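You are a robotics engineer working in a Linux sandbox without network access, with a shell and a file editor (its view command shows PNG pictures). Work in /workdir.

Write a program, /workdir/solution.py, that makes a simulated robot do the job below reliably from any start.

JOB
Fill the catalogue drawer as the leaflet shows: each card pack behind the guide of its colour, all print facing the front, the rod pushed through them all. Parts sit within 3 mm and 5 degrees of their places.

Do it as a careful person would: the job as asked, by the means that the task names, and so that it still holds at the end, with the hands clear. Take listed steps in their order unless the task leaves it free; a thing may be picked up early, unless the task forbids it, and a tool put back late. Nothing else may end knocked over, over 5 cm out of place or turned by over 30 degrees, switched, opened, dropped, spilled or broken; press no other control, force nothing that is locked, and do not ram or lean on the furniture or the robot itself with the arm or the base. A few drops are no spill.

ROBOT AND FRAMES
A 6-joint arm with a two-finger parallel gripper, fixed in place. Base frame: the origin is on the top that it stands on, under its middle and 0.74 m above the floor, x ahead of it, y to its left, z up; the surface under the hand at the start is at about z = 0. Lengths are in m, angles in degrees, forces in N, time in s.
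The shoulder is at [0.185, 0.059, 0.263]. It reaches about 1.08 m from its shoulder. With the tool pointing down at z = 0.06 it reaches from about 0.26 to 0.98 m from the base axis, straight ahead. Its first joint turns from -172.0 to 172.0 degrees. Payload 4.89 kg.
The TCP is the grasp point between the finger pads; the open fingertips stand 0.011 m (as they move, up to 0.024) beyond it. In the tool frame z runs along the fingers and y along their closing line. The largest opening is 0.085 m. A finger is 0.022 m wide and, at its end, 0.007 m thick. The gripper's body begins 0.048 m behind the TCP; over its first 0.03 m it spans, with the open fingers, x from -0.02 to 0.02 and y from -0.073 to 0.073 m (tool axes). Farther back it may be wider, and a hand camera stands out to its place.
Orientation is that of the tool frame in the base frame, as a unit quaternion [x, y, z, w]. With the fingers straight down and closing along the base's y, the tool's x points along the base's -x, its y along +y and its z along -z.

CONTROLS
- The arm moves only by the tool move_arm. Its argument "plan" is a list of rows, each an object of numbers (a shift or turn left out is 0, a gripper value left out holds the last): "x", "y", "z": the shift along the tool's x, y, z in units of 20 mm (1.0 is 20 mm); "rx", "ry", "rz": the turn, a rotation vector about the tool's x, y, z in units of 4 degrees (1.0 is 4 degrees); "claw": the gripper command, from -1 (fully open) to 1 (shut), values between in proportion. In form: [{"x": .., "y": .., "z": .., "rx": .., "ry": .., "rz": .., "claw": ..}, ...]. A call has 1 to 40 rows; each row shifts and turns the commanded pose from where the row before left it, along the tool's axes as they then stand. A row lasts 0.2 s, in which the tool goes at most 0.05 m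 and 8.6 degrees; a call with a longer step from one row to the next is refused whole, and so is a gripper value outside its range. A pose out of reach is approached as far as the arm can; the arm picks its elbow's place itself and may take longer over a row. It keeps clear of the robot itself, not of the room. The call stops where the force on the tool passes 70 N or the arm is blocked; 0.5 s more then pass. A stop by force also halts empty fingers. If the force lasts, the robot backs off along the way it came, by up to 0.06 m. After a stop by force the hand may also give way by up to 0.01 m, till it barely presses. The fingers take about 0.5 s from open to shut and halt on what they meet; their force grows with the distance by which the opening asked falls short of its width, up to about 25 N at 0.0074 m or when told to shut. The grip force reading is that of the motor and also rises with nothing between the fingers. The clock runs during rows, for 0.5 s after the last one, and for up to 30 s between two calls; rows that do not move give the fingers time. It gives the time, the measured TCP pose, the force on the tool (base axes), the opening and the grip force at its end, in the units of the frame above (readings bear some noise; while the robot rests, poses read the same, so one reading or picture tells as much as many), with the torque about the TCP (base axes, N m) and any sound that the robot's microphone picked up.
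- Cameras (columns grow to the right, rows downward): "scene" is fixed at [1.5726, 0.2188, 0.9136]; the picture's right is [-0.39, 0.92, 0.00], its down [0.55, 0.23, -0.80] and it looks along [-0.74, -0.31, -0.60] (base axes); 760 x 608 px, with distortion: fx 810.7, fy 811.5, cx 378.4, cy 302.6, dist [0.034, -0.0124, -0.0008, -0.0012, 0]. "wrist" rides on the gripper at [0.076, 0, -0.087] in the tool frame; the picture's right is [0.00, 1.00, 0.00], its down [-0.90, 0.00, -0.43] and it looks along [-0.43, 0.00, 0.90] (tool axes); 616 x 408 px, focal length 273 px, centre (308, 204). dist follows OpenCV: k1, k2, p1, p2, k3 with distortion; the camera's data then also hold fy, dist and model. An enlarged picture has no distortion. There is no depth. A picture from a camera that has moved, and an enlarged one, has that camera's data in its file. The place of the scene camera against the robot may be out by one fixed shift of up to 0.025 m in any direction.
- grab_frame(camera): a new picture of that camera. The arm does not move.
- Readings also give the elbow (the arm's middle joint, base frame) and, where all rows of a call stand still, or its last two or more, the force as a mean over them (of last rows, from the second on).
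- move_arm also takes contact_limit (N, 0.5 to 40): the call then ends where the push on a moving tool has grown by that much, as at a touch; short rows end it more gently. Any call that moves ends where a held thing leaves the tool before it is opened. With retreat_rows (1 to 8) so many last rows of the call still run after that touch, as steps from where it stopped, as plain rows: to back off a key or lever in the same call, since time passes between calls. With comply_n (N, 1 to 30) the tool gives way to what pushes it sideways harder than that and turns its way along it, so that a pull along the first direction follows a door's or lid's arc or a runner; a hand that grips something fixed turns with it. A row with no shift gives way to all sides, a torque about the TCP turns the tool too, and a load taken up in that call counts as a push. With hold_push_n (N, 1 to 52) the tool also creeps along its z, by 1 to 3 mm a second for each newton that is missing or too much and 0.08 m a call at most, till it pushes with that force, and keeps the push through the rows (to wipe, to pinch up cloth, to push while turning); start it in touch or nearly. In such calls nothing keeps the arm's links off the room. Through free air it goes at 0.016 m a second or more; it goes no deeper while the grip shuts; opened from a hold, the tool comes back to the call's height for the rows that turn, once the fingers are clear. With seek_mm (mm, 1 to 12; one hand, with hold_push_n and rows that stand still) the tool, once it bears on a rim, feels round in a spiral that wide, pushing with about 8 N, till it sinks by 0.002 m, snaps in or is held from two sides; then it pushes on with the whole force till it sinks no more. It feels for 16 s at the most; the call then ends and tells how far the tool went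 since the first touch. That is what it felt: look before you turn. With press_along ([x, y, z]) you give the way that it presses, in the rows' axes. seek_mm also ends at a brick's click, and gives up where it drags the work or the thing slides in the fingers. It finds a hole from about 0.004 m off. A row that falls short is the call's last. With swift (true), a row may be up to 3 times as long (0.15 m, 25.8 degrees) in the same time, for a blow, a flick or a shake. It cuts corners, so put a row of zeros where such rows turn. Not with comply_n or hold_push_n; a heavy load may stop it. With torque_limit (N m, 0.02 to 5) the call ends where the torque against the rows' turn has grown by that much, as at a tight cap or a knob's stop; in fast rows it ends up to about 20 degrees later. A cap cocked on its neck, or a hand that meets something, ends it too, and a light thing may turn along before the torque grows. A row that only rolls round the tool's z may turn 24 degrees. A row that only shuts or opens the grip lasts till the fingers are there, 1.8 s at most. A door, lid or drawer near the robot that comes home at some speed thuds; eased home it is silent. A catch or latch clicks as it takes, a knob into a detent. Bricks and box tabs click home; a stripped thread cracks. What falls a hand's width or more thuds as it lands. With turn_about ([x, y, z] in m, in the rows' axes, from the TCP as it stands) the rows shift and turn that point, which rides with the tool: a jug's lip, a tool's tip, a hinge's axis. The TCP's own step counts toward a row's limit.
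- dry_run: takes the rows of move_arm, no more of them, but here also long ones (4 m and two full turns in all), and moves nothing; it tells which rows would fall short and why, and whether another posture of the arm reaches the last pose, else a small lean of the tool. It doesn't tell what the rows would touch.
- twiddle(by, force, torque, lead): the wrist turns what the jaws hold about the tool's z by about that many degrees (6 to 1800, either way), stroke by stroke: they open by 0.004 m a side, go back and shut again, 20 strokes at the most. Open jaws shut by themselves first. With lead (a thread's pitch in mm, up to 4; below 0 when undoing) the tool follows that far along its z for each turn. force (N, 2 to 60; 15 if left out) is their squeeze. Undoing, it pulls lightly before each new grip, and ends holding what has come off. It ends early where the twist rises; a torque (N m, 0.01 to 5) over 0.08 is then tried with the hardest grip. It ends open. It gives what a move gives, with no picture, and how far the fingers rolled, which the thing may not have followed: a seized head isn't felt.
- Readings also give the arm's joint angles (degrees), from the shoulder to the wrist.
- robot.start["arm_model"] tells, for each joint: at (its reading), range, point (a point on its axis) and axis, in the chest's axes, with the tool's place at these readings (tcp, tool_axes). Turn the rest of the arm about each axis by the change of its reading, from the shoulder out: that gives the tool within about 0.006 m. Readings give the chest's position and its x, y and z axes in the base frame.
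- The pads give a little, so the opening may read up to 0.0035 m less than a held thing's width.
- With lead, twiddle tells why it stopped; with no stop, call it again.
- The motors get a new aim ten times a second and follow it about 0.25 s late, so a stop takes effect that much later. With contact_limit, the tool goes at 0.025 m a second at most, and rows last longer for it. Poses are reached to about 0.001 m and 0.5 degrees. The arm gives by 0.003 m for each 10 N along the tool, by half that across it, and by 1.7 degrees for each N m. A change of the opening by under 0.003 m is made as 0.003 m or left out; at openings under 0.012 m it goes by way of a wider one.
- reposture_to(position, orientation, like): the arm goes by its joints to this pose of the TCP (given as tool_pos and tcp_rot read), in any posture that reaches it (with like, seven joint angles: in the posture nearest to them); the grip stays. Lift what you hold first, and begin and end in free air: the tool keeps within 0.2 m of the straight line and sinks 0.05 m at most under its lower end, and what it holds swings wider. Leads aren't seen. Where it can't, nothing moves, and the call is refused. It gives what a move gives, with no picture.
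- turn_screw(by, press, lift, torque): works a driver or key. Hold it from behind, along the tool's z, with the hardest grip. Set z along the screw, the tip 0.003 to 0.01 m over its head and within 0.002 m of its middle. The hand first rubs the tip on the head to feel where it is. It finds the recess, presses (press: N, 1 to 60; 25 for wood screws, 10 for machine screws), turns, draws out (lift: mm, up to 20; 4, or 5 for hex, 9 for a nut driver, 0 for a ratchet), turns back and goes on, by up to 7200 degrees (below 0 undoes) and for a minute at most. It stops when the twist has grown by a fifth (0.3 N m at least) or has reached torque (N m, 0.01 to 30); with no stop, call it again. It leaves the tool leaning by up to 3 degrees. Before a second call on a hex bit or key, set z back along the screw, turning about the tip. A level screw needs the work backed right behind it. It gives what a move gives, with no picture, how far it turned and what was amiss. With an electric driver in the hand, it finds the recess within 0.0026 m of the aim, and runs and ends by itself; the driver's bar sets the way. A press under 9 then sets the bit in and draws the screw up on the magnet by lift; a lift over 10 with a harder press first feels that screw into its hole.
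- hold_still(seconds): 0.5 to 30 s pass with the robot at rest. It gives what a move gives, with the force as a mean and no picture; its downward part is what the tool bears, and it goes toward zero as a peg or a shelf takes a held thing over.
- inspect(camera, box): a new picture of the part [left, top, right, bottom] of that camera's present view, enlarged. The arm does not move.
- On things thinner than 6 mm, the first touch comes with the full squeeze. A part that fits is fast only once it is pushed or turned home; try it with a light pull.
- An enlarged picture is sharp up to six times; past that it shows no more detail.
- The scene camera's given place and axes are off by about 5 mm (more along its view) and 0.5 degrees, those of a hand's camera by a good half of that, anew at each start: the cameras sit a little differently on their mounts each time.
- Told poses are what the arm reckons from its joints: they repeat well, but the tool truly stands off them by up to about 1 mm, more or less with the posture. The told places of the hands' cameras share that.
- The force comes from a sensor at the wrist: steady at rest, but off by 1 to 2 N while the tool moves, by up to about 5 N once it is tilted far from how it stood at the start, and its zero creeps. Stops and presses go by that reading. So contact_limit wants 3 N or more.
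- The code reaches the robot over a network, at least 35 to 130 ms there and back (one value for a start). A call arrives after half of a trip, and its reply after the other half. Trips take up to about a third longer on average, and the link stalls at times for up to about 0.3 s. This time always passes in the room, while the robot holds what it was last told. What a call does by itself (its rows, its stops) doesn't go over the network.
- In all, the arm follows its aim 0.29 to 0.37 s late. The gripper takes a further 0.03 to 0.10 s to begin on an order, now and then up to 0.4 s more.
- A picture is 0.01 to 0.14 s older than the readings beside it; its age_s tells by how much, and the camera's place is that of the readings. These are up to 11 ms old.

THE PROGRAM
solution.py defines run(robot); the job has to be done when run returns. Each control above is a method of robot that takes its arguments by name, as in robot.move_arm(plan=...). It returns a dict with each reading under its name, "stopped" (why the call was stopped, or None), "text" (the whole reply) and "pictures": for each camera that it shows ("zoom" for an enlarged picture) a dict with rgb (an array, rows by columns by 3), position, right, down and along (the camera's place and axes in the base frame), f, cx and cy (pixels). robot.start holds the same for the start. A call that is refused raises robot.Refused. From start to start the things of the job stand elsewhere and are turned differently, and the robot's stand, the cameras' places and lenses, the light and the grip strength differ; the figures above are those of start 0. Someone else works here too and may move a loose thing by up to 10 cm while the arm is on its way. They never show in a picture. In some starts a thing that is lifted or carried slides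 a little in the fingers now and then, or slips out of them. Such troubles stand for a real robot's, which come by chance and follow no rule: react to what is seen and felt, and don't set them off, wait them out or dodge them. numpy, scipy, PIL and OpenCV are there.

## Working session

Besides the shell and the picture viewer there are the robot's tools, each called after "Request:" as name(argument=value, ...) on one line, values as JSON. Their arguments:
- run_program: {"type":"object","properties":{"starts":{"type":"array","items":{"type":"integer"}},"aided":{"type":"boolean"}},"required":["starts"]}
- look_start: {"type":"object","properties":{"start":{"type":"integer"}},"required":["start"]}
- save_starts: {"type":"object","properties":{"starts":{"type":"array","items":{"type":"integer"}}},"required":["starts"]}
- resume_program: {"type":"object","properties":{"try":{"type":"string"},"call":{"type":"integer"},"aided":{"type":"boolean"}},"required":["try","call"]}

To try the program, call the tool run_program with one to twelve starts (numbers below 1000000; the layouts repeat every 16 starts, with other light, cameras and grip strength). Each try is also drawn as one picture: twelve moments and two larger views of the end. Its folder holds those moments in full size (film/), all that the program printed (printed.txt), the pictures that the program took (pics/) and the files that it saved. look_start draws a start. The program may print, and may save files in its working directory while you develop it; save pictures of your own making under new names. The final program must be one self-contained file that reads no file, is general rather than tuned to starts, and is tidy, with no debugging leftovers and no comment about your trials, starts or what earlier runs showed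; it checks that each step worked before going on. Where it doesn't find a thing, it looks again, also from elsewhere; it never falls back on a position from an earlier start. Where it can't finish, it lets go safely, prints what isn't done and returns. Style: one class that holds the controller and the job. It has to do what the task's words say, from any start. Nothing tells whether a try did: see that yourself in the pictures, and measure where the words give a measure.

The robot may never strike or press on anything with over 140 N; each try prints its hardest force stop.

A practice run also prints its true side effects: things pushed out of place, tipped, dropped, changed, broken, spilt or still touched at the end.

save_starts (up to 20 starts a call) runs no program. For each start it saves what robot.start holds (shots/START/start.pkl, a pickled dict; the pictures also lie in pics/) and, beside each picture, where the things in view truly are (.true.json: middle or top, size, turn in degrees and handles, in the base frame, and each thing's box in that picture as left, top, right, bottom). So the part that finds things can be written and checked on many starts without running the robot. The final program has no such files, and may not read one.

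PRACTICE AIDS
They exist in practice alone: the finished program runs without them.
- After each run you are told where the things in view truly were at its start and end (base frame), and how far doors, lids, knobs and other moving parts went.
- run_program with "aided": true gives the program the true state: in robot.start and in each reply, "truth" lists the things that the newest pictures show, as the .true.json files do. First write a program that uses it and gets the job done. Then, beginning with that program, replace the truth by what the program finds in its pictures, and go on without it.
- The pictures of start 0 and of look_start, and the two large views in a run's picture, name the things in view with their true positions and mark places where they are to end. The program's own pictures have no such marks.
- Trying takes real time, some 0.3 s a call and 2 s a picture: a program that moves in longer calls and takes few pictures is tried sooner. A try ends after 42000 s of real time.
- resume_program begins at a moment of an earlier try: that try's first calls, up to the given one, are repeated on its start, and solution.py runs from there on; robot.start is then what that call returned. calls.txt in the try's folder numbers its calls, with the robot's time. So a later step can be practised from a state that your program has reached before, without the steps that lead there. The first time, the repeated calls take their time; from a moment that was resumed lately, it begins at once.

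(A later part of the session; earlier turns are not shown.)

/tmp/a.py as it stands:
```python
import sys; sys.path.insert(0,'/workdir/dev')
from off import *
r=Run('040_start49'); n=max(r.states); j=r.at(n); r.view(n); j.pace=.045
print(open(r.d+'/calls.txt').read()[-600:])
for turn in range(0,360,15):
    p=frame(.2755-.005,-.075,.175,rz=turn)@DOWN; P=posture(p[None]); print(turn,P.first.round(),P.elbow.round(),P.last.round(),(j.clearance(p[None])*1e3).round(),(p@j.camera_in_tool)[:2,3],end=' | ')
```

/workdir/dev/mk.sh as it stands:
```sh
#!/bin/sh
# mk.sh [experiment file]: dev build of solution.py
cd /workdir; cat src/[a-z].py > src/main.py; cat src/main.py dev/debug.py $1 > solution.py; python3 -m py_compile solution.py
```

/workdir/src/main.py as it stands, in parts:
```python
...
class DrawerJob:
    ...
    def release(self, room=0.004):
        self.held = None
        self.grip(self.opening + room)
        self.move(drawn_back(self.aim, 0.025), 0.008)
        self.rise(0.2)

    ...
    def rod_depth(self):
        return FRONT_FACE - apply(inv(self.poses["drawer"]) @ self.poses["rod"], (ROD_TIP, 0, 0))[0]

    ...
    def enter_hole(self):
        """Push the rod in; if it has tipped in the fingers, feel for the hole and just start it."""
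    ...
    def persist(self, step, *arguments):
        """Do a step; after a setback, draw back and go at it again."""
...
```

```bash
cd /workdir && cat dev/x17.py | head -60; cat dev/res.py; cat dev/debug.py; sed -n 392,404p runs/064_start165/calls.txt | cut -c1-200
```

```text
def experiment(job):
    job.persist(job.thread_rod); job.persist(job.check_all); print(len(job.seated))
# res.py run call : append the state at that picture call to solution.py
import sys,pickle,base64
st=[s for s in pickle.load(open(f'/workdir/runs/{sys.argv[1]}/states.pkl','rb')) if s['n']==int(sys.argv[2])][0]
open('/workdir/solution.py','a').write(f"\nRESUME={base64.b64encode(pickle.dumps(st))!r}\n")


# ======================= development only =======================
import time as _time, pickle as _pickle, traceback as _tb
np.set_printoptions(suppress=True, linewidth=220, precision=2)
_LOG = open('log.txt', 'w')
def P(*a): print(*a, file=_LOG, flush=True)
_NAMES = {"catalogue drawer": "drawer", "brass drawer rod": "rod", "rod cradle": "cradle", "slotted stand": "stand", "leaflet": "leaflet"}
for _c in ORDER: _NAMES[_c + " card pack"] = _c + " pack"; _NAMES[_c + " guide board"] = _c + " guide"
def MM(v): return np.round(np.asarray(v) * [1e3, 1e3, 1e3, 1, 1, 1], 2)
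class Spy:
    def __init__(s, r): s.r = r; s.start = r.start; s.Refused = r.Refused; s.T = {}; s.n = 0; s.clock = 0; s.take(r.start)
    def take(s, d):
        for t in d.get('truth', None) or []:
            if t['name'] in _NAMES: s.T[_NAMES[t['name']]] = t
        s.clock = d.get('clock', s.clock)
    def __getattr__(s, k):
        def f(**kw):
            s.n += 1
            d = getattr(s.r, k)(**kw); s.take(d); s.last = d
            if k == 'move_arm':
                extra = {a: b for a, b in d.items() if 'sound' in a or 'heard' in a}
                P(f"  #{s.n} t={s.clock:.0f} move {len(kw['plan'])} {({a: b for a, b in kw.items() if a != 'plan'} or '')} p={np.round(np.array(d['tool_pos'])*1e3,1)} w={d['gripper_width']*1e3:.1f} F={d['wrist_force']} M={d['moment']}", d['stopped'] or '', extra or '', ' '.join(l for l in d['text'].splitlines() if 'short' in l or 'reach' in l or 'hear' in l or 'thud' in l)[:250])
            return d
        return f
class Dev(DrawerJob):
    def __init__(s, robot):
        s.states = []
        spy = Spy(robot)
        if len(robot.start.get('pictures', {})) < 2:
            spy.start = dict(robot.start, pictures={c: robot.grab_frame(camera=c)['pictures'][c] for c in ('scene', 'wrist')})
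            if 'tool_pos' not in spy.start: spy.start = dict(robot.hold_still(seconds=0.5), pictures=spy.start['pictures'])
        super().__init__(spy)
        if 'RESUME' in globals():
            import base64
            st = _pickle.loads(base64.b64decode(RESUME))
            if isinstance(st, list): st = min(st, key=lambda q: norm(q['tool'] - s.tool))
            for k, v in st.items():
                if k == 'T': spy.T = v
                elif k not in ('n', 'camera', 'tool', 'opening'): setattr(s, k, v)
            if s.table is None and s.leaflet is not None: s.table = frame(*s.leaflet[:2, 3], rz=90 * round(heading(s.leaflet) / 90))
    def err(s, name, pose):
        t = s.robot.T.get(name)
        if t is None: return ''
        c = apply(pose, SHAPES[name].bounds.mean(0) * [0, 0, 1]) if name != 'leaflet' else apply(pose, [0, .021, .133])
        return f"ERR {np.round((c - t['centre']) * 1e3, 1)} yaw {(heading(pose) - t['yaw'] + 180) % 360 - 180:.1f} tilt {t.get('tilt')}"
    def state(s):
        return dict(mounts=dict(s.mounts), poses=dict(s.poses), leaflet=s.leaflet, table=s.table, last_seen=dict(s.last_seen), grey=dict(s.grey), seated=list(s.seated), held=s.held, in_hand=s.in_hand, tool=s.tool, opening=s.opening, middle=s.middle, aim=s.aim, frontward=s.frontward, drawer_pushed=s.drawer_pushed, grasp=s.grasp, taken_from=s.taken_from, threaded=getattr(s, 'threaded', 0))
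    def as_view(s, camera, picture):
        v = super().as_view(camera, picture); v.n = s.robot.n
        if hasattr(s, 'threaded'):
            s.states.append(dict(s.state(), n=v.n, camera=camera, T=dict(s.robot.T)))
            _pickle.dump(s.states, open('states.pkl', 'wb'))
        return v
    def measure(s, views, name, guess, *a, **k):
        t = _time.process_time(); pose, match = super().measure(views, name, guess, *a, **k)
        P(f"measure{'0' if k.get('hunts') == 0 else ''} {name} pics {[v.n for v in views]} match {match:.2f} moved {MM(between(guess, pose))} {s.err(name, pose)} cpu {_time.process_time() - t:.1f}")
        return pose, match
    def search(s, views, name, *a, **k):
        t = _time.process_time(); pose, score = super().search(views, name, *a, **k)
        P(f"search {name} score {score:.2f} at {pose[:3, 3] * 1e3} {s.err(name, pose)} cpu {_time.process_time() - t:.1f}")
        return pose, score
    def search_fallen(s, views, name, *a, **k):
        t = _time.process_time(); r = super().search_fallen(views, name, *a, **k)
        P(f"search_fallen {name} n {len(r)} {s.err(name, r[0]) if r else ''} cpu {_time.process_time() - t:.1f}")
        return r
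    def calibrate(s, views, *a):
        t = _time.process_time(); m = super().calibrate(views, *a)
        P(f"calibrate {views[0].camera} pics {[v.n for v in views]} mount {MM(between(np.eye(4), s.mounts[views[0].camera]))} {s.err('drawer', s.poses['drawer'])} cpu {_time.process_time() - t:.1f}")
        return m
    def facing(s, views, name, pose):
        inks = [[round(float(s.ink(v, name, p)), 2) for v in views] for p in (pose, pose @ ABOUT)]
        P('ink', name, inks)
        pose = super().facing(views, name, pose); P('facing', name, s.err(name, pose)); return pose
    def check_hold(s, *a, **k):
        r = super().check_hold(*a, **k)
        P('HOLD', s.held, 'tool in part', MM(between(DOWN if s.in_hand[0, 0] > 0 else ABOUT @ DOWN, inv(s.in_hand))), 'vs seat', MM(between(s.poses['drawer'] @ SEATS[s.held], s.poses[s.held])))
        return r
    def feel(s, *a, **k):
        r = super().feel(*a, **k)
        if s.held: P('    feel', r, 'vs seat', MM(between(s.poses['drawer'] @ SEATS[s.held], s.poses[s.held])))
        return r
    def sits_right(s, views, name, *a):
        r = super().sits_right(views, name, *a)
        m = frame(*SHAPES[name].bounds.mean(0))
        P('SITS', name, r, MM(between(s.poses['drawer'] @ SEATS[name] @ m, s.poses[name] @ m)) if name in s.poses else '')
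        if name != 'rod' and name in s.poses: P('  back ink', [round(float(s.ink(v, name, s.poses[name] @ ABOUT)), 2) for v in views])
        return r
    def close_on(s, name, g):
        P('CLOSE', name, apply(g, (0, 0, FINGERTIP)) * 1e3, 'along', g[:3, 2], 'dir', np.sign(g[0, 0])); return super().close_on(name, g)
    def choose_grasp(s, name):
        g = super().choose_grasp(name)
        if g is not None: P('GRASP', name, apply(g, (0, 0, FINGERTIP)) * 1e3, 'tilt', np.degrees(np.arcsin(g[0, 2])).round(), 'dir', np.sign(g[0, 0]))
        return g
def _trace(k):
    def f(s, *a, **kw):
        P(f"> {k} {[x for x in a if isinstance(x, (str, float, int))]} (after call {s.robot.n})")
        try: r = getattr(DrawerJob, k)(s, *a, **kw)
        except Exception as e: P(f"! {k}: {e!r}"); raise
        if isinstance(r, (bool, np.bool_, float)): P(f"< {k} {r}")
        return r
    setattr(Dev, k, f)
for _k in "plan_ahead survey get_bearings locate locate_pack locate_guides locate_rod pick file_part lower_pack lower_guide release let_go in_place clear_way thread_rod nudge set_aside stand_up turn_drawer enter_grooves start_rod take_rod show_rod check_all enter_hole gauge_rod advance_rod locate_guide push_rod_home locate_drawer locate_fallen lay_at_edge drag_clear locate_table_edge fit_fallen take_part return_rod push_knob".split():
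    if hasattr(DrawerJob, _k): _trace(_k)
def run(robot):
    job = Dev(robot)
    try: experiment(job)
    except Exception: P(_tb.format_exc()); print(_tb.format_exc()[-100:])
    T = job.robot.T
    if 'drawer' in T:
        D = frame(*T['drawer']['centre'][:2], rz=T['drawer']['yaw']); offs = {}
        if 'drawer' in job.poses and abs(between(D, job.poses['drawer'])[5]) < 1: D = frame(*D[:2, 3], rz=heading(job.poses['drawer']))
        for n in SEATS:
            if n in T: offs[n] = MM(between(D @ SEATS[n] @ frame(*SHAPES[n].bounds.mean(0) * [0, 0, 1]), frame(*T[n]['centre'], rz=T[n]['yaw'])))[[0, 1, 2, 5]]
        for n in offs:
            if norm(offs[n][:3]) < 50 or n in job.seated: P('TRUE', n, offs[n])
        w = max(offs, key=lambda n: norm(offs[n][:3])); P('WORST', w, offs[w], 'yaw', max(abs(o[3]) for o in offs.values()))
def experiment(job): job.run()
392 670.5 s move_arm
393 676.2 s move_arm
394 676.3 s inspect
395 676.3 s inspect
396 676.4 s inspect
397 681.4 s move_arm
398 687.3 s move_arm
399 687.4 s inspect
400 690.4 s move_arm
401 691.9 s move_arm
402 693.5 s move_arm
403 696.0 s move_arm
404 699.0 s move_arm
```

```bash
cd /workdir && cat > dev/x18.py <<'E'
def experiment(job):
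    job.enter_hole(); job.threaded = job.rod_depth(); job.release()
    job.persist(job.thread_rod); job.persist(job.check_all); print(len(job.seated))
E
sh dev/mk.sh dev/x18.py && python3 dev/res.py 064_start165 399 && grep -n -A12 '#398' runs/064_start165/log.txt | cut -c1-220
```

```text
797:  #398 t=687 move 26 {'contact_limit': 4} p=[ 218.3 -247.2   33.3] w=4.3 F=[-0.9, -0.1, -0.3] M=[0.01, -0.15, -0.01]   
798-measure0 drawer pics [399] match 0.84 moved [-0.13 -0.04 -0.01 -0.    0.01  0.11] ERR [-0.4 -0.4 -0. ] yaw -0.2 tilt 0 cpu 0.0
799-measure drawer pics [399] match 0.84 moved [-0.13 -0.03 -0.01 -0.    0.01  0.12] ERR [-0.4 -0.4 -0. ] yaw -0.2 tilt 0 cpu 0.1
800-> enter_hole [] (after call 399)
801-  #400 t=690 move 17 {'contact_limit': 6} p=[ 233.3 -251.7   32.9] w=4.3 F=[-0.8, 1.1, -1.2] M=[-0.14, -0.05, -0.02] stopped in row 10: the force on the tool changed by as much as was asked; the commanded pose now li
802-    feel False vs seat [226.13   0.91   0.41  -0.     0.05   0.41]
803-> release [] (after call 400)
804-  #401 t=692 move 1  p=[ 233.3 -251.7   32.9] w=8.2 F=[-0.8, 0.7, -0.2] M=[-0.1, -0.1, -0.02]   
805-  #402 t=694 move 5  p=[ 233.3 -251.6   57.9] w=8.2 F=[-0.6, 1.1, -0.3] M=[-0.14, -0.06, -0.04]   
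806-  #403 t=696 move 9  p=[ 233.3 -250.9  199.6] w=8.2 F=[-1.0, 0.6, 0.1] M=[-0.07, -0.14, -0.03]   
807-> gauge_rod [] (after call 403)
808-  #404 t=699 move 11  p=[ 167.6 -250.6  168.3] w=8.2 F=[-0.5, 1.0, -0.4] M=[-0.11, -0.05, -0.02]   
809-  #406 t=704 move 22  p=[ 234.1 -245.7  167.9] w=8.2 F=[-0.8, 1.3, 0.2] M=[-0.19, -0.11, -0.02]   
```

Request:
resume_program(try="064_start165", call=399, aided=true)

```text
start 165: the program ran to its end; ended at 817 s after 63 calls; force stops 0; side effects: none; picture: runs/068_start165/film.png
truly, at the start (base frame, m): catalogue drawer middle [0.486, -0.33, 0.044], turned 175.0 degrees; green card pack middle [0.752, -0.359, 0.038], turned -179.0 degrees; green guide board middle [0.102, -0.348, 0.053], turned 178.0 degrees; pink card pack middle [0.828, -0.147, 0.038], turned -17.0 degrees; pink guide board middle [0.263, -0.324, 0.053], turned 178.0 degrees; yellow card pack middle [0.736, -0.412, 0.038], turned 174.0 degrees; yellow guide board middle [0.261, -0.384, 0.053], turned 178.0 degrees; blue card pack middle [0.888, -0.5, 0.038], turned -178.0 degrees; blue guide board middle [0.103, -0.318, 0.053], turned 178.0 degrees; white card pack middle [0.717, -0.241, 0.038], turned 36.0 degrees; white guide board middle [0.101, -0.378, 0.053], turned 178.0 degrees; orange card pack middle [0.897, -0.324, 0.038], turned 13.0 degrees; orange guide board middle [0.262, -0.354, 0.053], turned 178.0 degrees; brass drawer rod middle [0.369, -0.134, 0.022], turned 158.0 degrees; slotted stand middle [0.182, -0.351, 0.011], turned 178.0 degrees; leaflet middle [0.483, -0.601, 0.133], turned -179.0 degrees
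truly, at the end (base frame, m): catalogue drawer middle [0.483, -0.309, 0.044], turned 167.0 degrees; green card pack middle [0.413, -0.293, 0.044], turned -103.0 degrees; green guide board middle [0.397, -0.289, 0.054], turned -103.0 degrees; pink card pack middle [0.445, -0.301, 0.044], turned -103.0 degrees; pink guide board middle [0.43, -0.297, 0.054], turned -103.0 degrees; yellow card pack middle [0.478, -0.308, 0.044], turned -103.0 degrees; yellow guide board middle [0.461, -0.304, 0.054], turned -103.0 degrees; blue card pack middle [0.509, -0.316, 0.044], turned -103.0 degrees; blue guide board middle [0.494, -0.311, 0.054], turned -103.0 degrees; white card pack middle [0.542, -0.323, 0.044], turned -103.0 degrees; white guide board middle [0.525, -0.32, 0.054], turned -103.0 degrees; orange card pack middle [0.575, -0.33, 0.044], turned -103.0 degrees; orange guide board middle [0.558, -0.328, 0.054], turned -103.0 degrees; rod cradle middle [0.35, -0.127, 0.013], turned 158.0 degrees; leaflet middle [0.483, -0.601, 0.133], turned -179.0 degrees; slotted stand middle [0.182, -0.351, 0.011], turned 178.0 degrees
13
```

```bash
cd /workdir && head -30 runs/068_start165/log.txt | cut -c1-200; tail -15 runs/068_start165/log.txt
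```

```text
> enter_hole [] (after call 0)
  #1 t=690 move 17 {'contact_limit': 6} p=[ 233.3 -251.4   32.6] w=4.3 F=[-0.8, 0.9, -0.9] M=[-0.12, -0.03, -0.03] stopped in row 11: the force on the tool changed by as much as was asked; the command
    feel False vs seat [226.08   1.24   0.23   0.     0.06  -0.06]
  #2 t=692 move 3  p=[ 227.8 -249.7   33.2] w=4.3 F=[-0.6, 0.9, -0.5] M=[-0.11, -0.1, -0.04]   
  #3 t=694 move 14 {'contact_limit': 6} p=[ 233.8 -251.1   33.2] w=4.3 F=[-0.6, 1.4, -0.6] M=[-0.18, -0.11, -0.03] stopped in row 8: the force on the tool changed by as much as was asked; the commande
    feel False vs seat [225.95   0.78   0.47  -0.22  -1.    -0.06]
  #4 t=695 move 4  p=[ 227.3 -249.7   32.7] w=4.3 F=[-0.3, 0.8, -0.9] M=[-0.1, -0.07, -0.01]   
  #5 t=698 move 15 {'contact_limit': 6} p=[ 233.6 -250.9   33.2] w=4.3 F=[-1.1, 0.4, -0.8] M=[-0.02, -0.08, -0.01] stopped in row 10: the force on the tool changed by as much as was asked; the command
    feel False vs seat [225.66   0.69   1.15   0.01   0.99  -0.06]
  #6 t=699 move 4  p=[ 227.1 -249.4   32.8] w=4.3 F=[0.3, 0.7, 0.8] M=[-0.02, 0.16, -0.03]   
  #7 t=703 move 16 {'contact_limit': 6} p=[ 245.3 -253.7   33.7] w=4.3 F=[-0.7, 1.5, -1.3] M=[-0.21, -0.1, 0.0]   
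    feel True vs seat [214.4    0.78   0.67   0.22  -1.87  -0.06]
  #8 t=705 move 5 {'contact_limit': 8} p=[ 255.2 -255.7   33.9] w=4.3 F=[-1.0, 1.1, -1.2] M=[-0.16, -0.14, -0.02]   
    feel True vs seat [204.3    0.45   0.87   0.22  -1.87  -0.06]
> release [] (after call 8)
  #9 t=706 move 1  p=[ 255.2 -255.7   33.8] w=8.2 F=[-1.3, 1.1, -0.4] M=[-0.15, -0.16, -0.02]   
  #10 t=708 move 5  p=[ 255.3 -256.    58.7] w=8.2 F=[-0.6, 0.5, -0.2] M=[-0.07, -0.08, -0.03]   
  #11 t=710 move 9  p=[ 255.6 -255.6  200.7] w=8.2 F=[-0.8, 1.2, -0.5] M=[-0.16, -0.1, 0.0]   
> thread_rod [] (after call 11)
> gauge_rod [] (after call 11)
  #12 t=714 move 11  p=[ 179.  -253.   168.9] w=8.2 F=[-0.1, 0.6, -0.4] M=[-0.06, -0.01, -0.02]   
  #14 t=718 move 20  p=[ 256.1 -262.9  168.8] w=8.2 F=[-0.9, 0.6, 0.2] M=[-0.1, -0.13, 0.0]   
measure0 drawer pics [16] match 0.84 moved [-0.33 -0.07 -0.02  0.    0.02  0.1 ] ERR [-0.2 -0.4 -0. ] yaw -0.2 tilt 0 cpu 0.0
measure drawer pics [16] match 0.84 moved [-0.34 -0.07 -0.02  0.    0.02  0.11] ERR [-0.2 -0.4 -0. ] yaw -0.2 tilt 0 cpu 0.2
measure0 rod pics [13, 15] match 0.57 moved [ 0.29 -0.14 -0.   -0.   -0.57  0.1 ] ERR [-0.  -0.3  0. ] yaw 0.9 tilt 12 cpu 0.0
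measure rod pics [13, 15] match 0.68 moved [ 1.22 -0.83 -1.04 -0.    0.27 -0.36] ERR [-0.7  0.6 -1.1] yaw 0.4 tilt 12 cpu 0.1
measure rod pics [13, 15] match 0.67 moved [ 1.4  -0.68 -1.88  0.    0.5  -0.35] ERR [-0.9  0.5 -1.9] yaw 0.5 tilt 12 cpu 0.1
> advance_rod [] (after call 16)
  #17 t=721 move 1  p=[ 256.  -262.9  168.8] w=14.0 F=[-0.9, 0.5, 0.3] M=[-0.08, -0.13, -0.01]   
  #18 t=727 move 30  p=[ 239.  -252.7   72.1] w=14.0 F=[-0.2, 1.0, 0.5] M=[-0.14, -0.01, -0.01]   
  back ink [0.05, 0.02, nan]
TRUE rod [-0.78  0.11 -0.3   0.2 ]
TRUE orange pack [-0.57  1.36  0.    0.2 ]
TRUE white pack [0.15 0.64 0.   0.2 ]
TRUE blue pack [ 0.88 -0.09  0.    0.2 ]
TRUE yellow pack [0.17 0.9  0.   0.2 ]
TRUE pink pack [0.89 0.18 0.   0.2 ]
TRUE green pack [0.41 0.2  0.   0.2 ]
TRUE orange guide [ 1.37  0.86 -0.5   0.2 ]
TRUE white guide [ 1.12 -0.1  -0.5   0.2 ]
TRUE blue guide [-0.57  0.67 -0.5   0.2 ]
TRUE yellow guide [ 0.16 -0.06 -0.5   0.2 ]
TRUE pink guide [ 0.42  1.16 -0.5   0.2 ]
TRUE green guide [ 0.17  0.21 -0.5   0.2 ]
WORST orange guide [ 1.37  0.86 -0.5   0.2 ] yaw 0.2
```

```bash
cd /workdir && sed -n 1,400p src/a.py
```

```text
"""Fill the catalogue drawer as its leaflet shows and push the rod through.

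Things are found by their colour and outline, then measured by fitting the edges of a model to
enlarged pictures. Poses are 4x4 matrices in the base frame; lengths are in m, angles in degrees.
A thing's frame has x along its length and z up. Print faces -y; the drawer's front and the
rod's knob are at +x.
"""
import itertools
from types import SimpleNamespace

import cv2
import numpy as np
from numpy.linalg import inv, norm
from scipy.ndimage import distance_transform_edt
from scipy.optimize import linear_sum_assignment
from scipy.spatial.transform import Rotation

# ---------------------------------------------------------------------------------- geometry


def frames(steps):
    """Poses from rows of (x, y, z, rx, ry, rz): a shift and a rotation vector."""
    steps = np.asarray(steps, float)
    poses = np.tile(np.eye(4), (len(steps), 1, 1))
    poses[:, :3, :3] = Rotation.from_rotvec(np.radians(steps[:, 3:])).as_matrix()
    poses[:, :3, 3] = steps[:, :3]
    return poses


def frame(x=0, y=0, z=0, rx=0, ry=0, rz=0):
    return frames([(x, y, z, rx, ry, rz)])[0]


def between(first, second):
    """The (x, y, z, rx, ry, rz) that leads from one pose to another, in the first one's axes."""
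    step = inv(first) @ second
    return np.r_[step[:3, 3], np.degrees(Rotation.from_matrix(step[:3, :3]).as_rotvec())]


def apply(pose, points):
    return np.asarray(points, float) @ pose[:3, :3].T + pose[:3, 3]


def apply_all(poses, points):
    return np.asarray(points, float) @ poses[:, :3, :3].transpose(0, 2, 1) + poses[:, None, :3, 3]


def raised(pose, height):
    return frame(z=height) @ pose


def heading(pose):
    return np.degrees(np.arctan2(pose[1, 0], pose[0, 0]))


def level(pose):
    """The pose of a thing that stands on the table, without the errors in height and tilt."""
    return frame(*pose[:2, 3], rz=heading(pose))


def unrolled(pose):
    """The pose of a round thing, rolled about its length so that y is level."""
    return frame(*pose[:3, 3], rz=heading(pose)) @ frame(ry=-np.degrees(np.arcsin(pose[2, 0])))


def unit(vectors):
    return vectors / np.maximum(norm(vectors, axis=-1, keepdims=True), 1e-12)


def boxes_mm(*extents):
    """Boxes as (lower corner, upper corner), from (x0, x1, y0, y1, z0, z1) in mm."""
    return np.sort(np.array(extents, float).reshape(-1, 3, 2)).transpose(0, 2, 1) / 1000


def corners(box):
    return np.array(list(itertools.product(*box.T)))


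def box_distance(points, boxes):
    """Signed distance from each point to the nearest box."""
    out = np.maximum(boxes[:, 0] - points[..., None, :], points[..., None, :] - boxes[:, 1])
    return (norm(np.maximum(out, 0), axis=-1) + np.minimum(out.max(-1), 0)).min(-1)


def behind(points, eye, boxes):
    """Which points the boxes hide from the eye."""
    ray = (eye - points)[:, None]
    ray = np.where(abs(ray) < 1e-9, 1e-9, ray)
    first = (boxes[:, 0] + 2e-5 - points[:, None]) / ray
    second = (boxes[:, 1] - 2e-5 - points[:, None]) / ray
    enter, leave = np.minimum(first, second).max(2), np.maximum(first, second).min(2)
    return ((leave > enter) & (leave > 1e-4) & (enter < 1)).any(1)


# ------------------------------------------------------------------------------------ shapes


def solid(boxes, spacing):
    """A union of boxes, with short pieces of its creases as (x, y, z, radius) at both ends."""
    starts, axes = [], []
    for (low, high), axis, i, j in itertools.product(boxes, range(3), (0, 1), (0, 1)):
        count = max(1, round((high - low)[axis] / spacing))
        for share in (np.arange(count) + 0.5) / count:
            starts.append(low + (high - low) * np.roll([share, i, j], axis))
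            axes.append(axis)
    starts, axes, eye = np.array(starts), np.array(axes), np.eye(3)
    filled = sum(box_distance(starts + 5e-5 * (i * eye[axes - 1] + j * eye[axes - 2]), boxes) < 0
                 for i in (-1, 1) for j in (-1, 1))
    crease = filled % 2 == 1
    starts = np.c_[starts, np.zeros(len(starts))][crease]
    return SimpleNamespace(boxes=boxes, starts=starts, ends=starts + 1e-3 * np.eye(4)[axes[crease]],
                           bounds=np.array([boxes[:, 0].min(0), boxes[:, 1].max(0)]))


def turned(boxes, sections, rims):
    """A round shape, from sections (x0, r0, x1, r1, pieces) and rims (x, r) in mm."""
    starts, ends = [], []
    for (x, radius), angle in itertools.product(rims, range(0, 360, 20)):
        starts.append(frame(rx=angle) @ [x, radius, 0, 0] / 1000)
        ends.append(frame(rx=angle) @ [x, radius, 1, 0] / 1000)
    for (x0, r0, x1, r1, count), side in itertools.product(sections, (-1, 1)):
        first, last = np.array([[x0, 0, 0, side * r0], [x1, 0, 0, side * r1]]) / 1000
        for share in (np.arange(count) + 0.5) / count:
            starts.append(first + share * (last - first))
            ends.append(starts[-1] + 1e-3 * unit(last - first))
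    return SimpleNamespace(boxes=boxes, starts=np.array(starts), ends=np.array(ends),
                           bounds=np.array([boxes[:, 0].min(0), boxes[:, 1].max(0)]))


def patch(length, width, place, gap=0.009):
    """Points on a flat rectangle and on a ring round it, to be matched with a colour."""
    along = np.linspace(-1, 1, 7) * max(0.45 * length, length / 2 - gap)
    across = np.linspace(-1, 1, 3 + int(width / 0.1)) * max(0.35 * width, width / 2 - gap)
    ring = [(x, side * (width / 2 + gap), 0) for x in along for side in (-1, 1)]
    ring += [(side * (length / 2 + gap), y, 0) for y in across for side in (-1, 1)]
    return SimpleNamespace(inside=apply(place, [(x, y, 0) for x in along for y in across]),
                           ring=apply(place, ring), middle=place[:3, 3],
                           cell=np.clip(width / 5, 0.004, 0.025))


# The leaflet's steps fill the drawer from its back to its front in this order.
ORDER = ("orange", "white", "blue", "yellow", "pink", "green")
TAB = dict(orange=0.0425, white=0.0, blue=-0.0425, yellow=0.0425, pink=0.0, green=-0.0425)
PITCH = 0.033
GROOVES = -0.0765 + PITCH * np.arange(6)
FLOOR, RIM, FRONT_TOP, FRONT_FACE, HOLE_HEIGHT = 0.0065, 0.0523, 0.088, 0.1102, 0.0185
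ROD_REST, ROD_PLAY = 0.0173, 0.003
PACK_HEIGHT, BOARD_HEIGHT, TAB_HEIGHT = 0.075, 0.076, 0.096
ROD_TIP, ROD_COLLAR, ROD_KNOB, KNOB_WIDTH = -0.126, 0.1002, 0.124, 0.016
ROD_READY, ROD_HOME = -0.015, ROD_COLLAR - ROD_TIP
ROD_IN_CRADLE = np.array([frame(x=-0.02, z=0.0225), frame(x=0.02, z=0.0225, rz=180)])
SLOTS = [frame(x, y, 0.005) for x in (-0.08, 0.08) for y in (-0.03, 0, 0.03)]
PIVOT = frame(x=-0.12)
PAGE = frame(z=0.135, rx=60)

SEATS = {"rod": frame(x=FRONT_FACE - ROD_COLLAR, z=ROD_REST)}
SEATS.update({f"{c} pack": frame(x - PITCH / 2, 0, FLOOR, rz=90) for c, x in zip(ORDER, GROOVES)})
SEATS.update({f"{c} guide": frame(x, 0, FLOOR, rz=90) for c, x in zip(ORDER, GROOVES)})


def drawer_boxes():
    breaks = np.r_[-108, (1000 * GROOVES[:, None] + [-2.1, 2.1]).ravel(), 94.4].reshape(-1, 2)
    ribs = [(x0, x1, 64 * side, 68 * side, 6, 52.3) for x0, x1 in breaks for side in (-1, 1)]
    return boxes_mm((-118, -108, -73, 73, 0, 52.3), (94.4, 110.2, -77, 77, 0, 88),
                    (-108, 94.4, -68, 68, 0, 6), (-108, 94.4, 68, 73, 0, 52.3),
                    (-108, 94.4, -73, -68, 0, 52.3), (110.2, 118, -20, 20, 40, 48), *ribs)


SHAPES = {
    "drawer": solid(drawer_boxes(), 0.005),
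    "stand": solid(boxes_mm((-156, 156, -45, 45, 0, 22)), 0.005),
    "cradle": solid(boxes_mm((-85, 85, -18, 18, 0, 8),
                             *[(64 * i, 76 * i, 3 * j, 12 * j, 8, 26)
                               for i in (-1, 1) for j in (-1, 1)]), 0.004),
    "rod": turned(boxes_mm((-118, 118, -1.7, 1.7, -1.7, 1.7), (100, 110, -3.5, 3.5, -3.5, 3.5),
                           (109, 126, -5.5, 5.5, -5.5, 5.5)),
                  [(-126, 0.4, -118.5, 2.5, 6), (-118, 2.5, 99, 2.5, 55), (101, 5, 107, 5, 3),
                   (111, 8, 123, 8, 5)], [(100, 5), (109.7, 8), (125.7, 7)]),
}
SHAPES.update({f"{c} pack": solid(boxes_mm((-62.5, 62.5, -12, 12, 0, 75)), 0.003) for c in ORDER})
SHAPES.update({f"{c} guide": solid(boxes_mm((-67, 67, -1.5, 1.5, 0, 76),
                                            (1e3 * x - 21, 1e3 * x + 21, -1.5, 1.5, 76, 96)), 0.003)
               for c, x in TAB.items()})
LEAFLET_BOXES = boxes_mm((-210, 210, -152, 152, -100, 0))
# The table's frame lies under the leaflet, which stands with its back to the wall.
WALL_BOXES = boxes_mm((-1500, 1500, 100, 900, -100, 1500))
TABLE_EDGE, OVERHANG = -0.71, 0.025
SHAPES["table"] = solid(boxes_mm((-900, 900, 1000 * TABLE_EDGE, 900, -30, 0)), 0.01)
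PACKS, GUIDES = [f"{c} pack" for c in ORDER], [f"{c} guide" for c in ORDER]
PARTS = [name for step in zip(PACKS, GUIDES) for name in step]
THICKNESS = {"rod": 0.005, **dict.fromkeys(PACKS, 0.024), **dict.fromkeys(GUIDES, 0.003)}
CARRY_HEIGHT = 0.12
ABOUT = frame(rz=180)

# How far a pose may be off, as (x, y, z, rx, ry, rz) in the thing's own axes.
ON_TABLE = np.array([0.005, 0.005, 0.0003, 0.1, 0.1, 3])
IN_SLOT = np.array([0.002, 0.0015, 0.0005, 1, 0.3, 0.7])
IN_FINGERS = np.array([0.003, 0.0005, 0.003, 0.5, 3, 0.5])
IN_SEAT = np.array([0.001, 0.0015, 0.002, 1, 1, 1])
IN_HOLE = np.array([0.004, 0.001, 0.0005, 0, 0.3, 0.7])
FALLEN = np.array([0.005, 0.005, 0.007, 6, 3, 3])
ALONG_WALL = np.array([0, 0.008, 0, 0, 0, 1.5])
GOOD_MATCH = 0.6
FAINT = 0.13

PATCHES = {
    "drawer": patch(0.228, 0.148, frame(x=-0.004, z=RIM), 0.014),
    "stand": patch(0.312, 0.09, frame(z=0.022), 0.012),
    "cradle": patch(0.17, 0.036, frame(z=0.008)),
    "leaflet": patch(0.42, 0.3, PAGE, 0.012),
    "pack": patch(0.125, 0.024, frame(z=PACK_HEIGHT)),
}


def half_turns(name, pose):
    """The four poses in which a part's body fills the same room."""
    middle = frame(*SHAPES[name].boxes[0].mean(0))
    return pose @ middle @ frames(np.c_[np.zeros((4, 3)), 180 * np.eye(4, 3, -1)]) @ inv(middle)


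def hems(name):
    """Points a little inside and a little outside the outlines of a part."""
    if name == "rod":
        axis = frames([(x, 0, 0, 20000 * x, 0, 0) for x in np.linspace(ROD_TIP, ROD_KNOB, 50)])
        return axis[:, :3, 3], axis[:, :3, 3] + 0.016 * axis[:, :3, 1]
    shape = SHAPES[name]
    low, high = shape.bounds + [[-0.013], [0.013]]
    points = np.random.default_rng(0).uniform(low, high, (330, 3))
    points[:, 1] = 0.8 * shape.bounds[1, 1] * np.sign(points[:, 1])
    distance = box_distance(points, shape.boxes * [1, 100, 1])
    return points[(-0.016 < distance) & (distance < -0.003)], points[abs(distance - 0.0085) < 0.004]


# Colours, with the table taken as grey of brightness 1: hue, hue tolerance, least and most
# saturation, and the brightnesses that are too dark and bright enough.
COLOURS = {
    "orange pack": (27, 12, 0.35, 1.1, 1.3, 1.6), "orange guide": (17, 8, 0.62, 1.1, 0.35, 0.45),
    "white pack": (0, 360, -1, 0.14, 1.15, 1.9), "white guide": (0, 360, -1, 0.16, 1.1, 1.4),
    "blue pack": (216, 20, 0.19, 1.1, 0.8, 1), "blue guide": (220, 20, 0.45, 1.1, 0.35, 0.45),
    "yellow pack": (53, 11, 0.3, 1.1, 1, 1.2), "yellow guide": (47, 9, 0.6, 1.1, 0.45, 0.55),
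    "pink pack": (335, 29, 0.1, 1.1, 1.2, 1.6), "pink guide": (340, 18, 0.42, 1.1, 0.45, 0.55),
    "green pack": (128, 35, 0.15, 1.1, 0.8, 1), "green guide": (138, 30, 0.33, 1.1, 0.25, 0.35),
    "drawer": (0, 360, 0.2, 1.1, 0.18, 0.22), "stand": (0, 360, 0.25, 1.1, 0.18, 0.22),
    "cradle": (36, 16, 0.25, 1.1, 0.45, 0.55), "leaflet": (0, 360, -1, 0.11, 1.25, 2),
    "rod": (48, 9, 0.26, 0.7, 0.6, 0.8),
}

# ------------------------------------------------------------------------------------- robot

FINGERTIP, FINGER_ROOM = 0.0238, 0.009
SURVEY_HEIGHT = 0.33
SURVEY_STOPS = ((-0.27, -0.1, 200), (0.22, -0.1, 260), (0.22, 0.14, 100), (-0.2, 0.1, 110))
DOWN = frame(rx=180)
SHOULDER = np.array([0.06, 0, 0.263])
UPPER_ARM, FOREARM, WRIST_SIDE, WRIST_AHEAD, WRIST_TO_TCP = 0.425, 0.392, 0.1333, 0.0997, 0.242
ROBOT_BOXES = boxes_mm((-150, 155, -215, 150, 55, 100), (-130, 140, -110, 110, 0, 200),
                       (-120, -60, -198, -138, 100, 900))
# Spheres (x, y, z, radius) round the gripper's body, its camera and the last link.
HAND_SPHERES = np.array([(0, 0, -80, 35), (0, 42, -62, 22), (0, -42, -62, 22), (-35, 0, -72, 26),
                         (78, 0, -98, 24), (0, 0, -125, 45), (0, 0, -180, 45),
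                         (0, 0, -242, 52)]) / 1000
# Spheres along a finger, as (distance from its tip, radius).
FINGER_SPHERES = np.array([(3.6, 3.6), (14.8, 7), (31.8, 7), (51.8, 13), (70, 16)]) / 1000


def fingertip(opening):
    """How far the fingertips stand beyond the TCP; they swing on links."""
    return np.sqrt(0.05715 ** 2 - (opening / 2 - 0.0062) ** 2) - 0.0331


def hand_boxes(opening):
    """What the gripper hides from a camera, in the tool frame."""
    half, tip = 500 * opening, 1000 * fingertip(opening)
    fingers = [box for side in (-1, 1) for box in (
        (-12.5, 12.5, side * (half + 0.1), side * (half + 16), tip - 50, tip + 1),
        (-21, 21, side * min(half - 2, 22), side * (half + 50), -75, tip - 40))]
    return boxes_mm((-40, 30, -42, 42, -300, -68), (-55, -20, -25, 25, -110, -48), *fingers)


def pinch(x, z, tilt=0, turn=0):
    """The tool's pose, in a thing's frame, with the fingertips on both its faces at (x, z)."""
    return frame(x, 0, z, ry=tilt) @ frame(rz=turn) @ DOWN @ frame(z=-FINGERTIP)


def spare_grasps(name):
    """Ways to hold a fallen pack or guide, by its faces or by its long edges, each with a cost."""
    shape, options = SHAPES[name], []
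    (_, face, height), half = shape.boxes[0, 1], np.ptp(shape.bounds, axis=0) / 2
    for x, turn in itertools.product(np.linspace(-0.056, 0.056, 17), (0, 180)):
        for side, tilt in itertools.product(range(4), (-30, -15, 0, 15, 30)):
            edge = frame(z=half[2], ry=90 * side) @ frame(z=half[0 if side % 2 else 2])
            if box_distance(apply(edge, [(x - 0.01, 0, -0.005), (x + 0.01, 0, -0.005)]),
                            shape.boxes).max() < 0:
                options.append((0.5 + 4 * abs(x), edge @ pinch(x, -0.013, tilt, turn)))
        if box_distance(np.array([x, 0, height + 0.016]), shape.boxes) > 0.014:
            depths = (0.018, 0.01) if name in PACKS else (0.007, 0.0036, 0.0028, 0.002)
            for side, depth, tilt in itertools.product((-90, 90), depths, (0, -20, 20)):
                grasp = frame(z=height / 2, rx=side) @ pinch(x, face - depth, tilt, turn)
                options.append((4 * abs(x) + 0.1 * depths.index(depth) + abs(tilt) / 50,
                                grasp @ frame(z=FINGERTIP - fingertip(height))))
    return options


def drawn_back(pose, distance):
    """The tool's pose that far off a grip: as steeply up as the fingers' pads can slide."""
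    way = pose[2, :3] * [1, 0, 1] - [0, 0, 0.1]
    return pose @ frame(*distance * unit(way))


def by_edges(grasp):
    return abs(grasp[2, 1]) > 0.7


def width_at(name, grasp):
    """How wide a thing is where the fingers hold it."""
    if by_edges(grasp):
        return SHAPES[name].boxes[0, 1, 2]
    on_knob = name == "rod" and apply(grasp, (0, 0, FINGERTIP))[0] > ROD_COLLAR
    return KNOB_WIDTH if on_knob else THICKNESS[name]


def posture(poses):
    """Four of the joints' angles, and spheres round the forearm and wrist, for tool poses."""
    along, across = poses[:, :3, 2], poses[:, :3, 0]
    wrist = poses[:, :3, 3] - WRIST_TO_TCP * along - SHOULDER
    camera = apply_all(poses, HAND_SPHERES[4:5, :3])[:, 0] - SHOULDER
    radius = np.maximum(norm(wrist[:, :2], axis=1), WRIST_SIDE)
    first = np.arctan2(wrist[:, 1], wrist[:, 0]) - np.arcsin(WRIST_SIDE / radius)
    side = np.c_[-np.sin(first), np.cos(first), 0 * first]
    back = unit(np.cross(side, along))
    forearm_end = wrist + WRIST_AHEAD * back - WRIST_SIDE * side
    cosine = ((forearm_end ** 2).sum(1) - UPPER_ARM ** 2 - FOREARM ** 2) / (2 * UPPER_ARM * FOREARM)
    last = np.arctan2((np.cross(back, across) * along).sum(1), (back * across).sum(1))
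    bend = np.arccos(np.clip(cosine, -1, 1))
    forearm = (np.tan(bend / 2)[:, None] * np.cross(forearm_end, side) - forearm_end) / 2
    spheres = np.stack([forearm / 2, forearm / 4, -0.01 * side, 0.06 * side, WRIST_SIDE * side], 1)
    return SimpleNamespace(first=np.degrees(first), elbow=np.degrees(bend), last=np.degrees(last),
                           camera_gap=norm(np.cross(camera, side), axis=1),
                           sideways=np.degrees(np.arcsin(0.999 * (along * side).sum(1))),
                           spheres=SHOULDER + forearm_end[:, None] + spheres)


def overreach(poses):
    """By how many degrees in all the poses pass the joints' limits."""
    joints = posture(np.array(poses))
    return np.maximum([-105.7 - joints.first, 17 - joints.elbow, joints.elbow - 157.5,
                       abs(joints.sideways) - 58, abs(joints.last) - 171,
                       25 - 200 * joints.camera_gap], 0).sum()


def reachable(*poses):
    return overreach(poses) == 0


def sweep(start, goal, pace=0.045):
    """Poses along a straight line, turning the way that keeps the last joint in its range."""
    joints = posture(np.array([start, goal]))
    spin = np.diff(joints.first - joints.last)[0]
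    rest = between(frame(rz=spin) @ start, goal)[3:]
    shift = goal[:3, 3] - start[:3, 3]
    turn_pace = min(8.0, 400 * pace)
    count = int(np.ceil(max(norm(shift) / pace, (abs(spin) + norm(rest)) / turn_pace, 0.5)))
    share = np.arange(1, count + 1)[:, None] / count
    poses = frames(share * [0, 0, 0, 0, 0, spin]) @ start @ frames(share * np.r_[0, 0, 0, rest])
    poses[:, :3, 3] = start[:3, 3] + share * shift
    return poses


# ---------------------------------------------------------------------------------- pictures


def project(view, points):
    """Pixels of points that are given in the camera's axes."""
    return points[..., :2] / np.maximum(points[..., 2:], 1e-3) * view.focal + view.centre


def in_picture(view, pixels, margin):
    return ((pixels > margin) & (pixels < view.size - 1 - margin)).all(-1)


def sample(image, pixels):
    return cv2.remap(image, pixels.astype(np.float32), None, cv2.INTER_LINEAR,
                     borderMode=cv2.BORDER_REPLICATE)


def scan_edges(view, to_camera, starts, ends, span):
    """Look for edges on a line across each piece of a model's edge, span to either side.

    Gives the steps along that line in pixels, the clarity (0 to 1) and exact place of the edge at
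    each step, and how many pixels the piece moves with each number of its pose and the camera's.
    """
    local = apply(to_camera, starts)
    pixels = project(view, local)
    tangents = unit(project(view, apply(to_camera, ends)) - pixels)
    normals = tangents @ [[0, 1], [-1, 0]]
    scale = view.focal / np.maximum(local[:, 2], 0.02)
    count = np.ceil(2 * max(span * scale.mean(), 2)) + 2
    steps = 0.5 * np.arange(-count, count + 1)
    line = pixels[:, None] + steps[:, None] * normals[:, None]
    profile = sum(sample(view.image, line + d * tangents[:, None]) for d in (-1.5, 0, 1.5)) / 3
```

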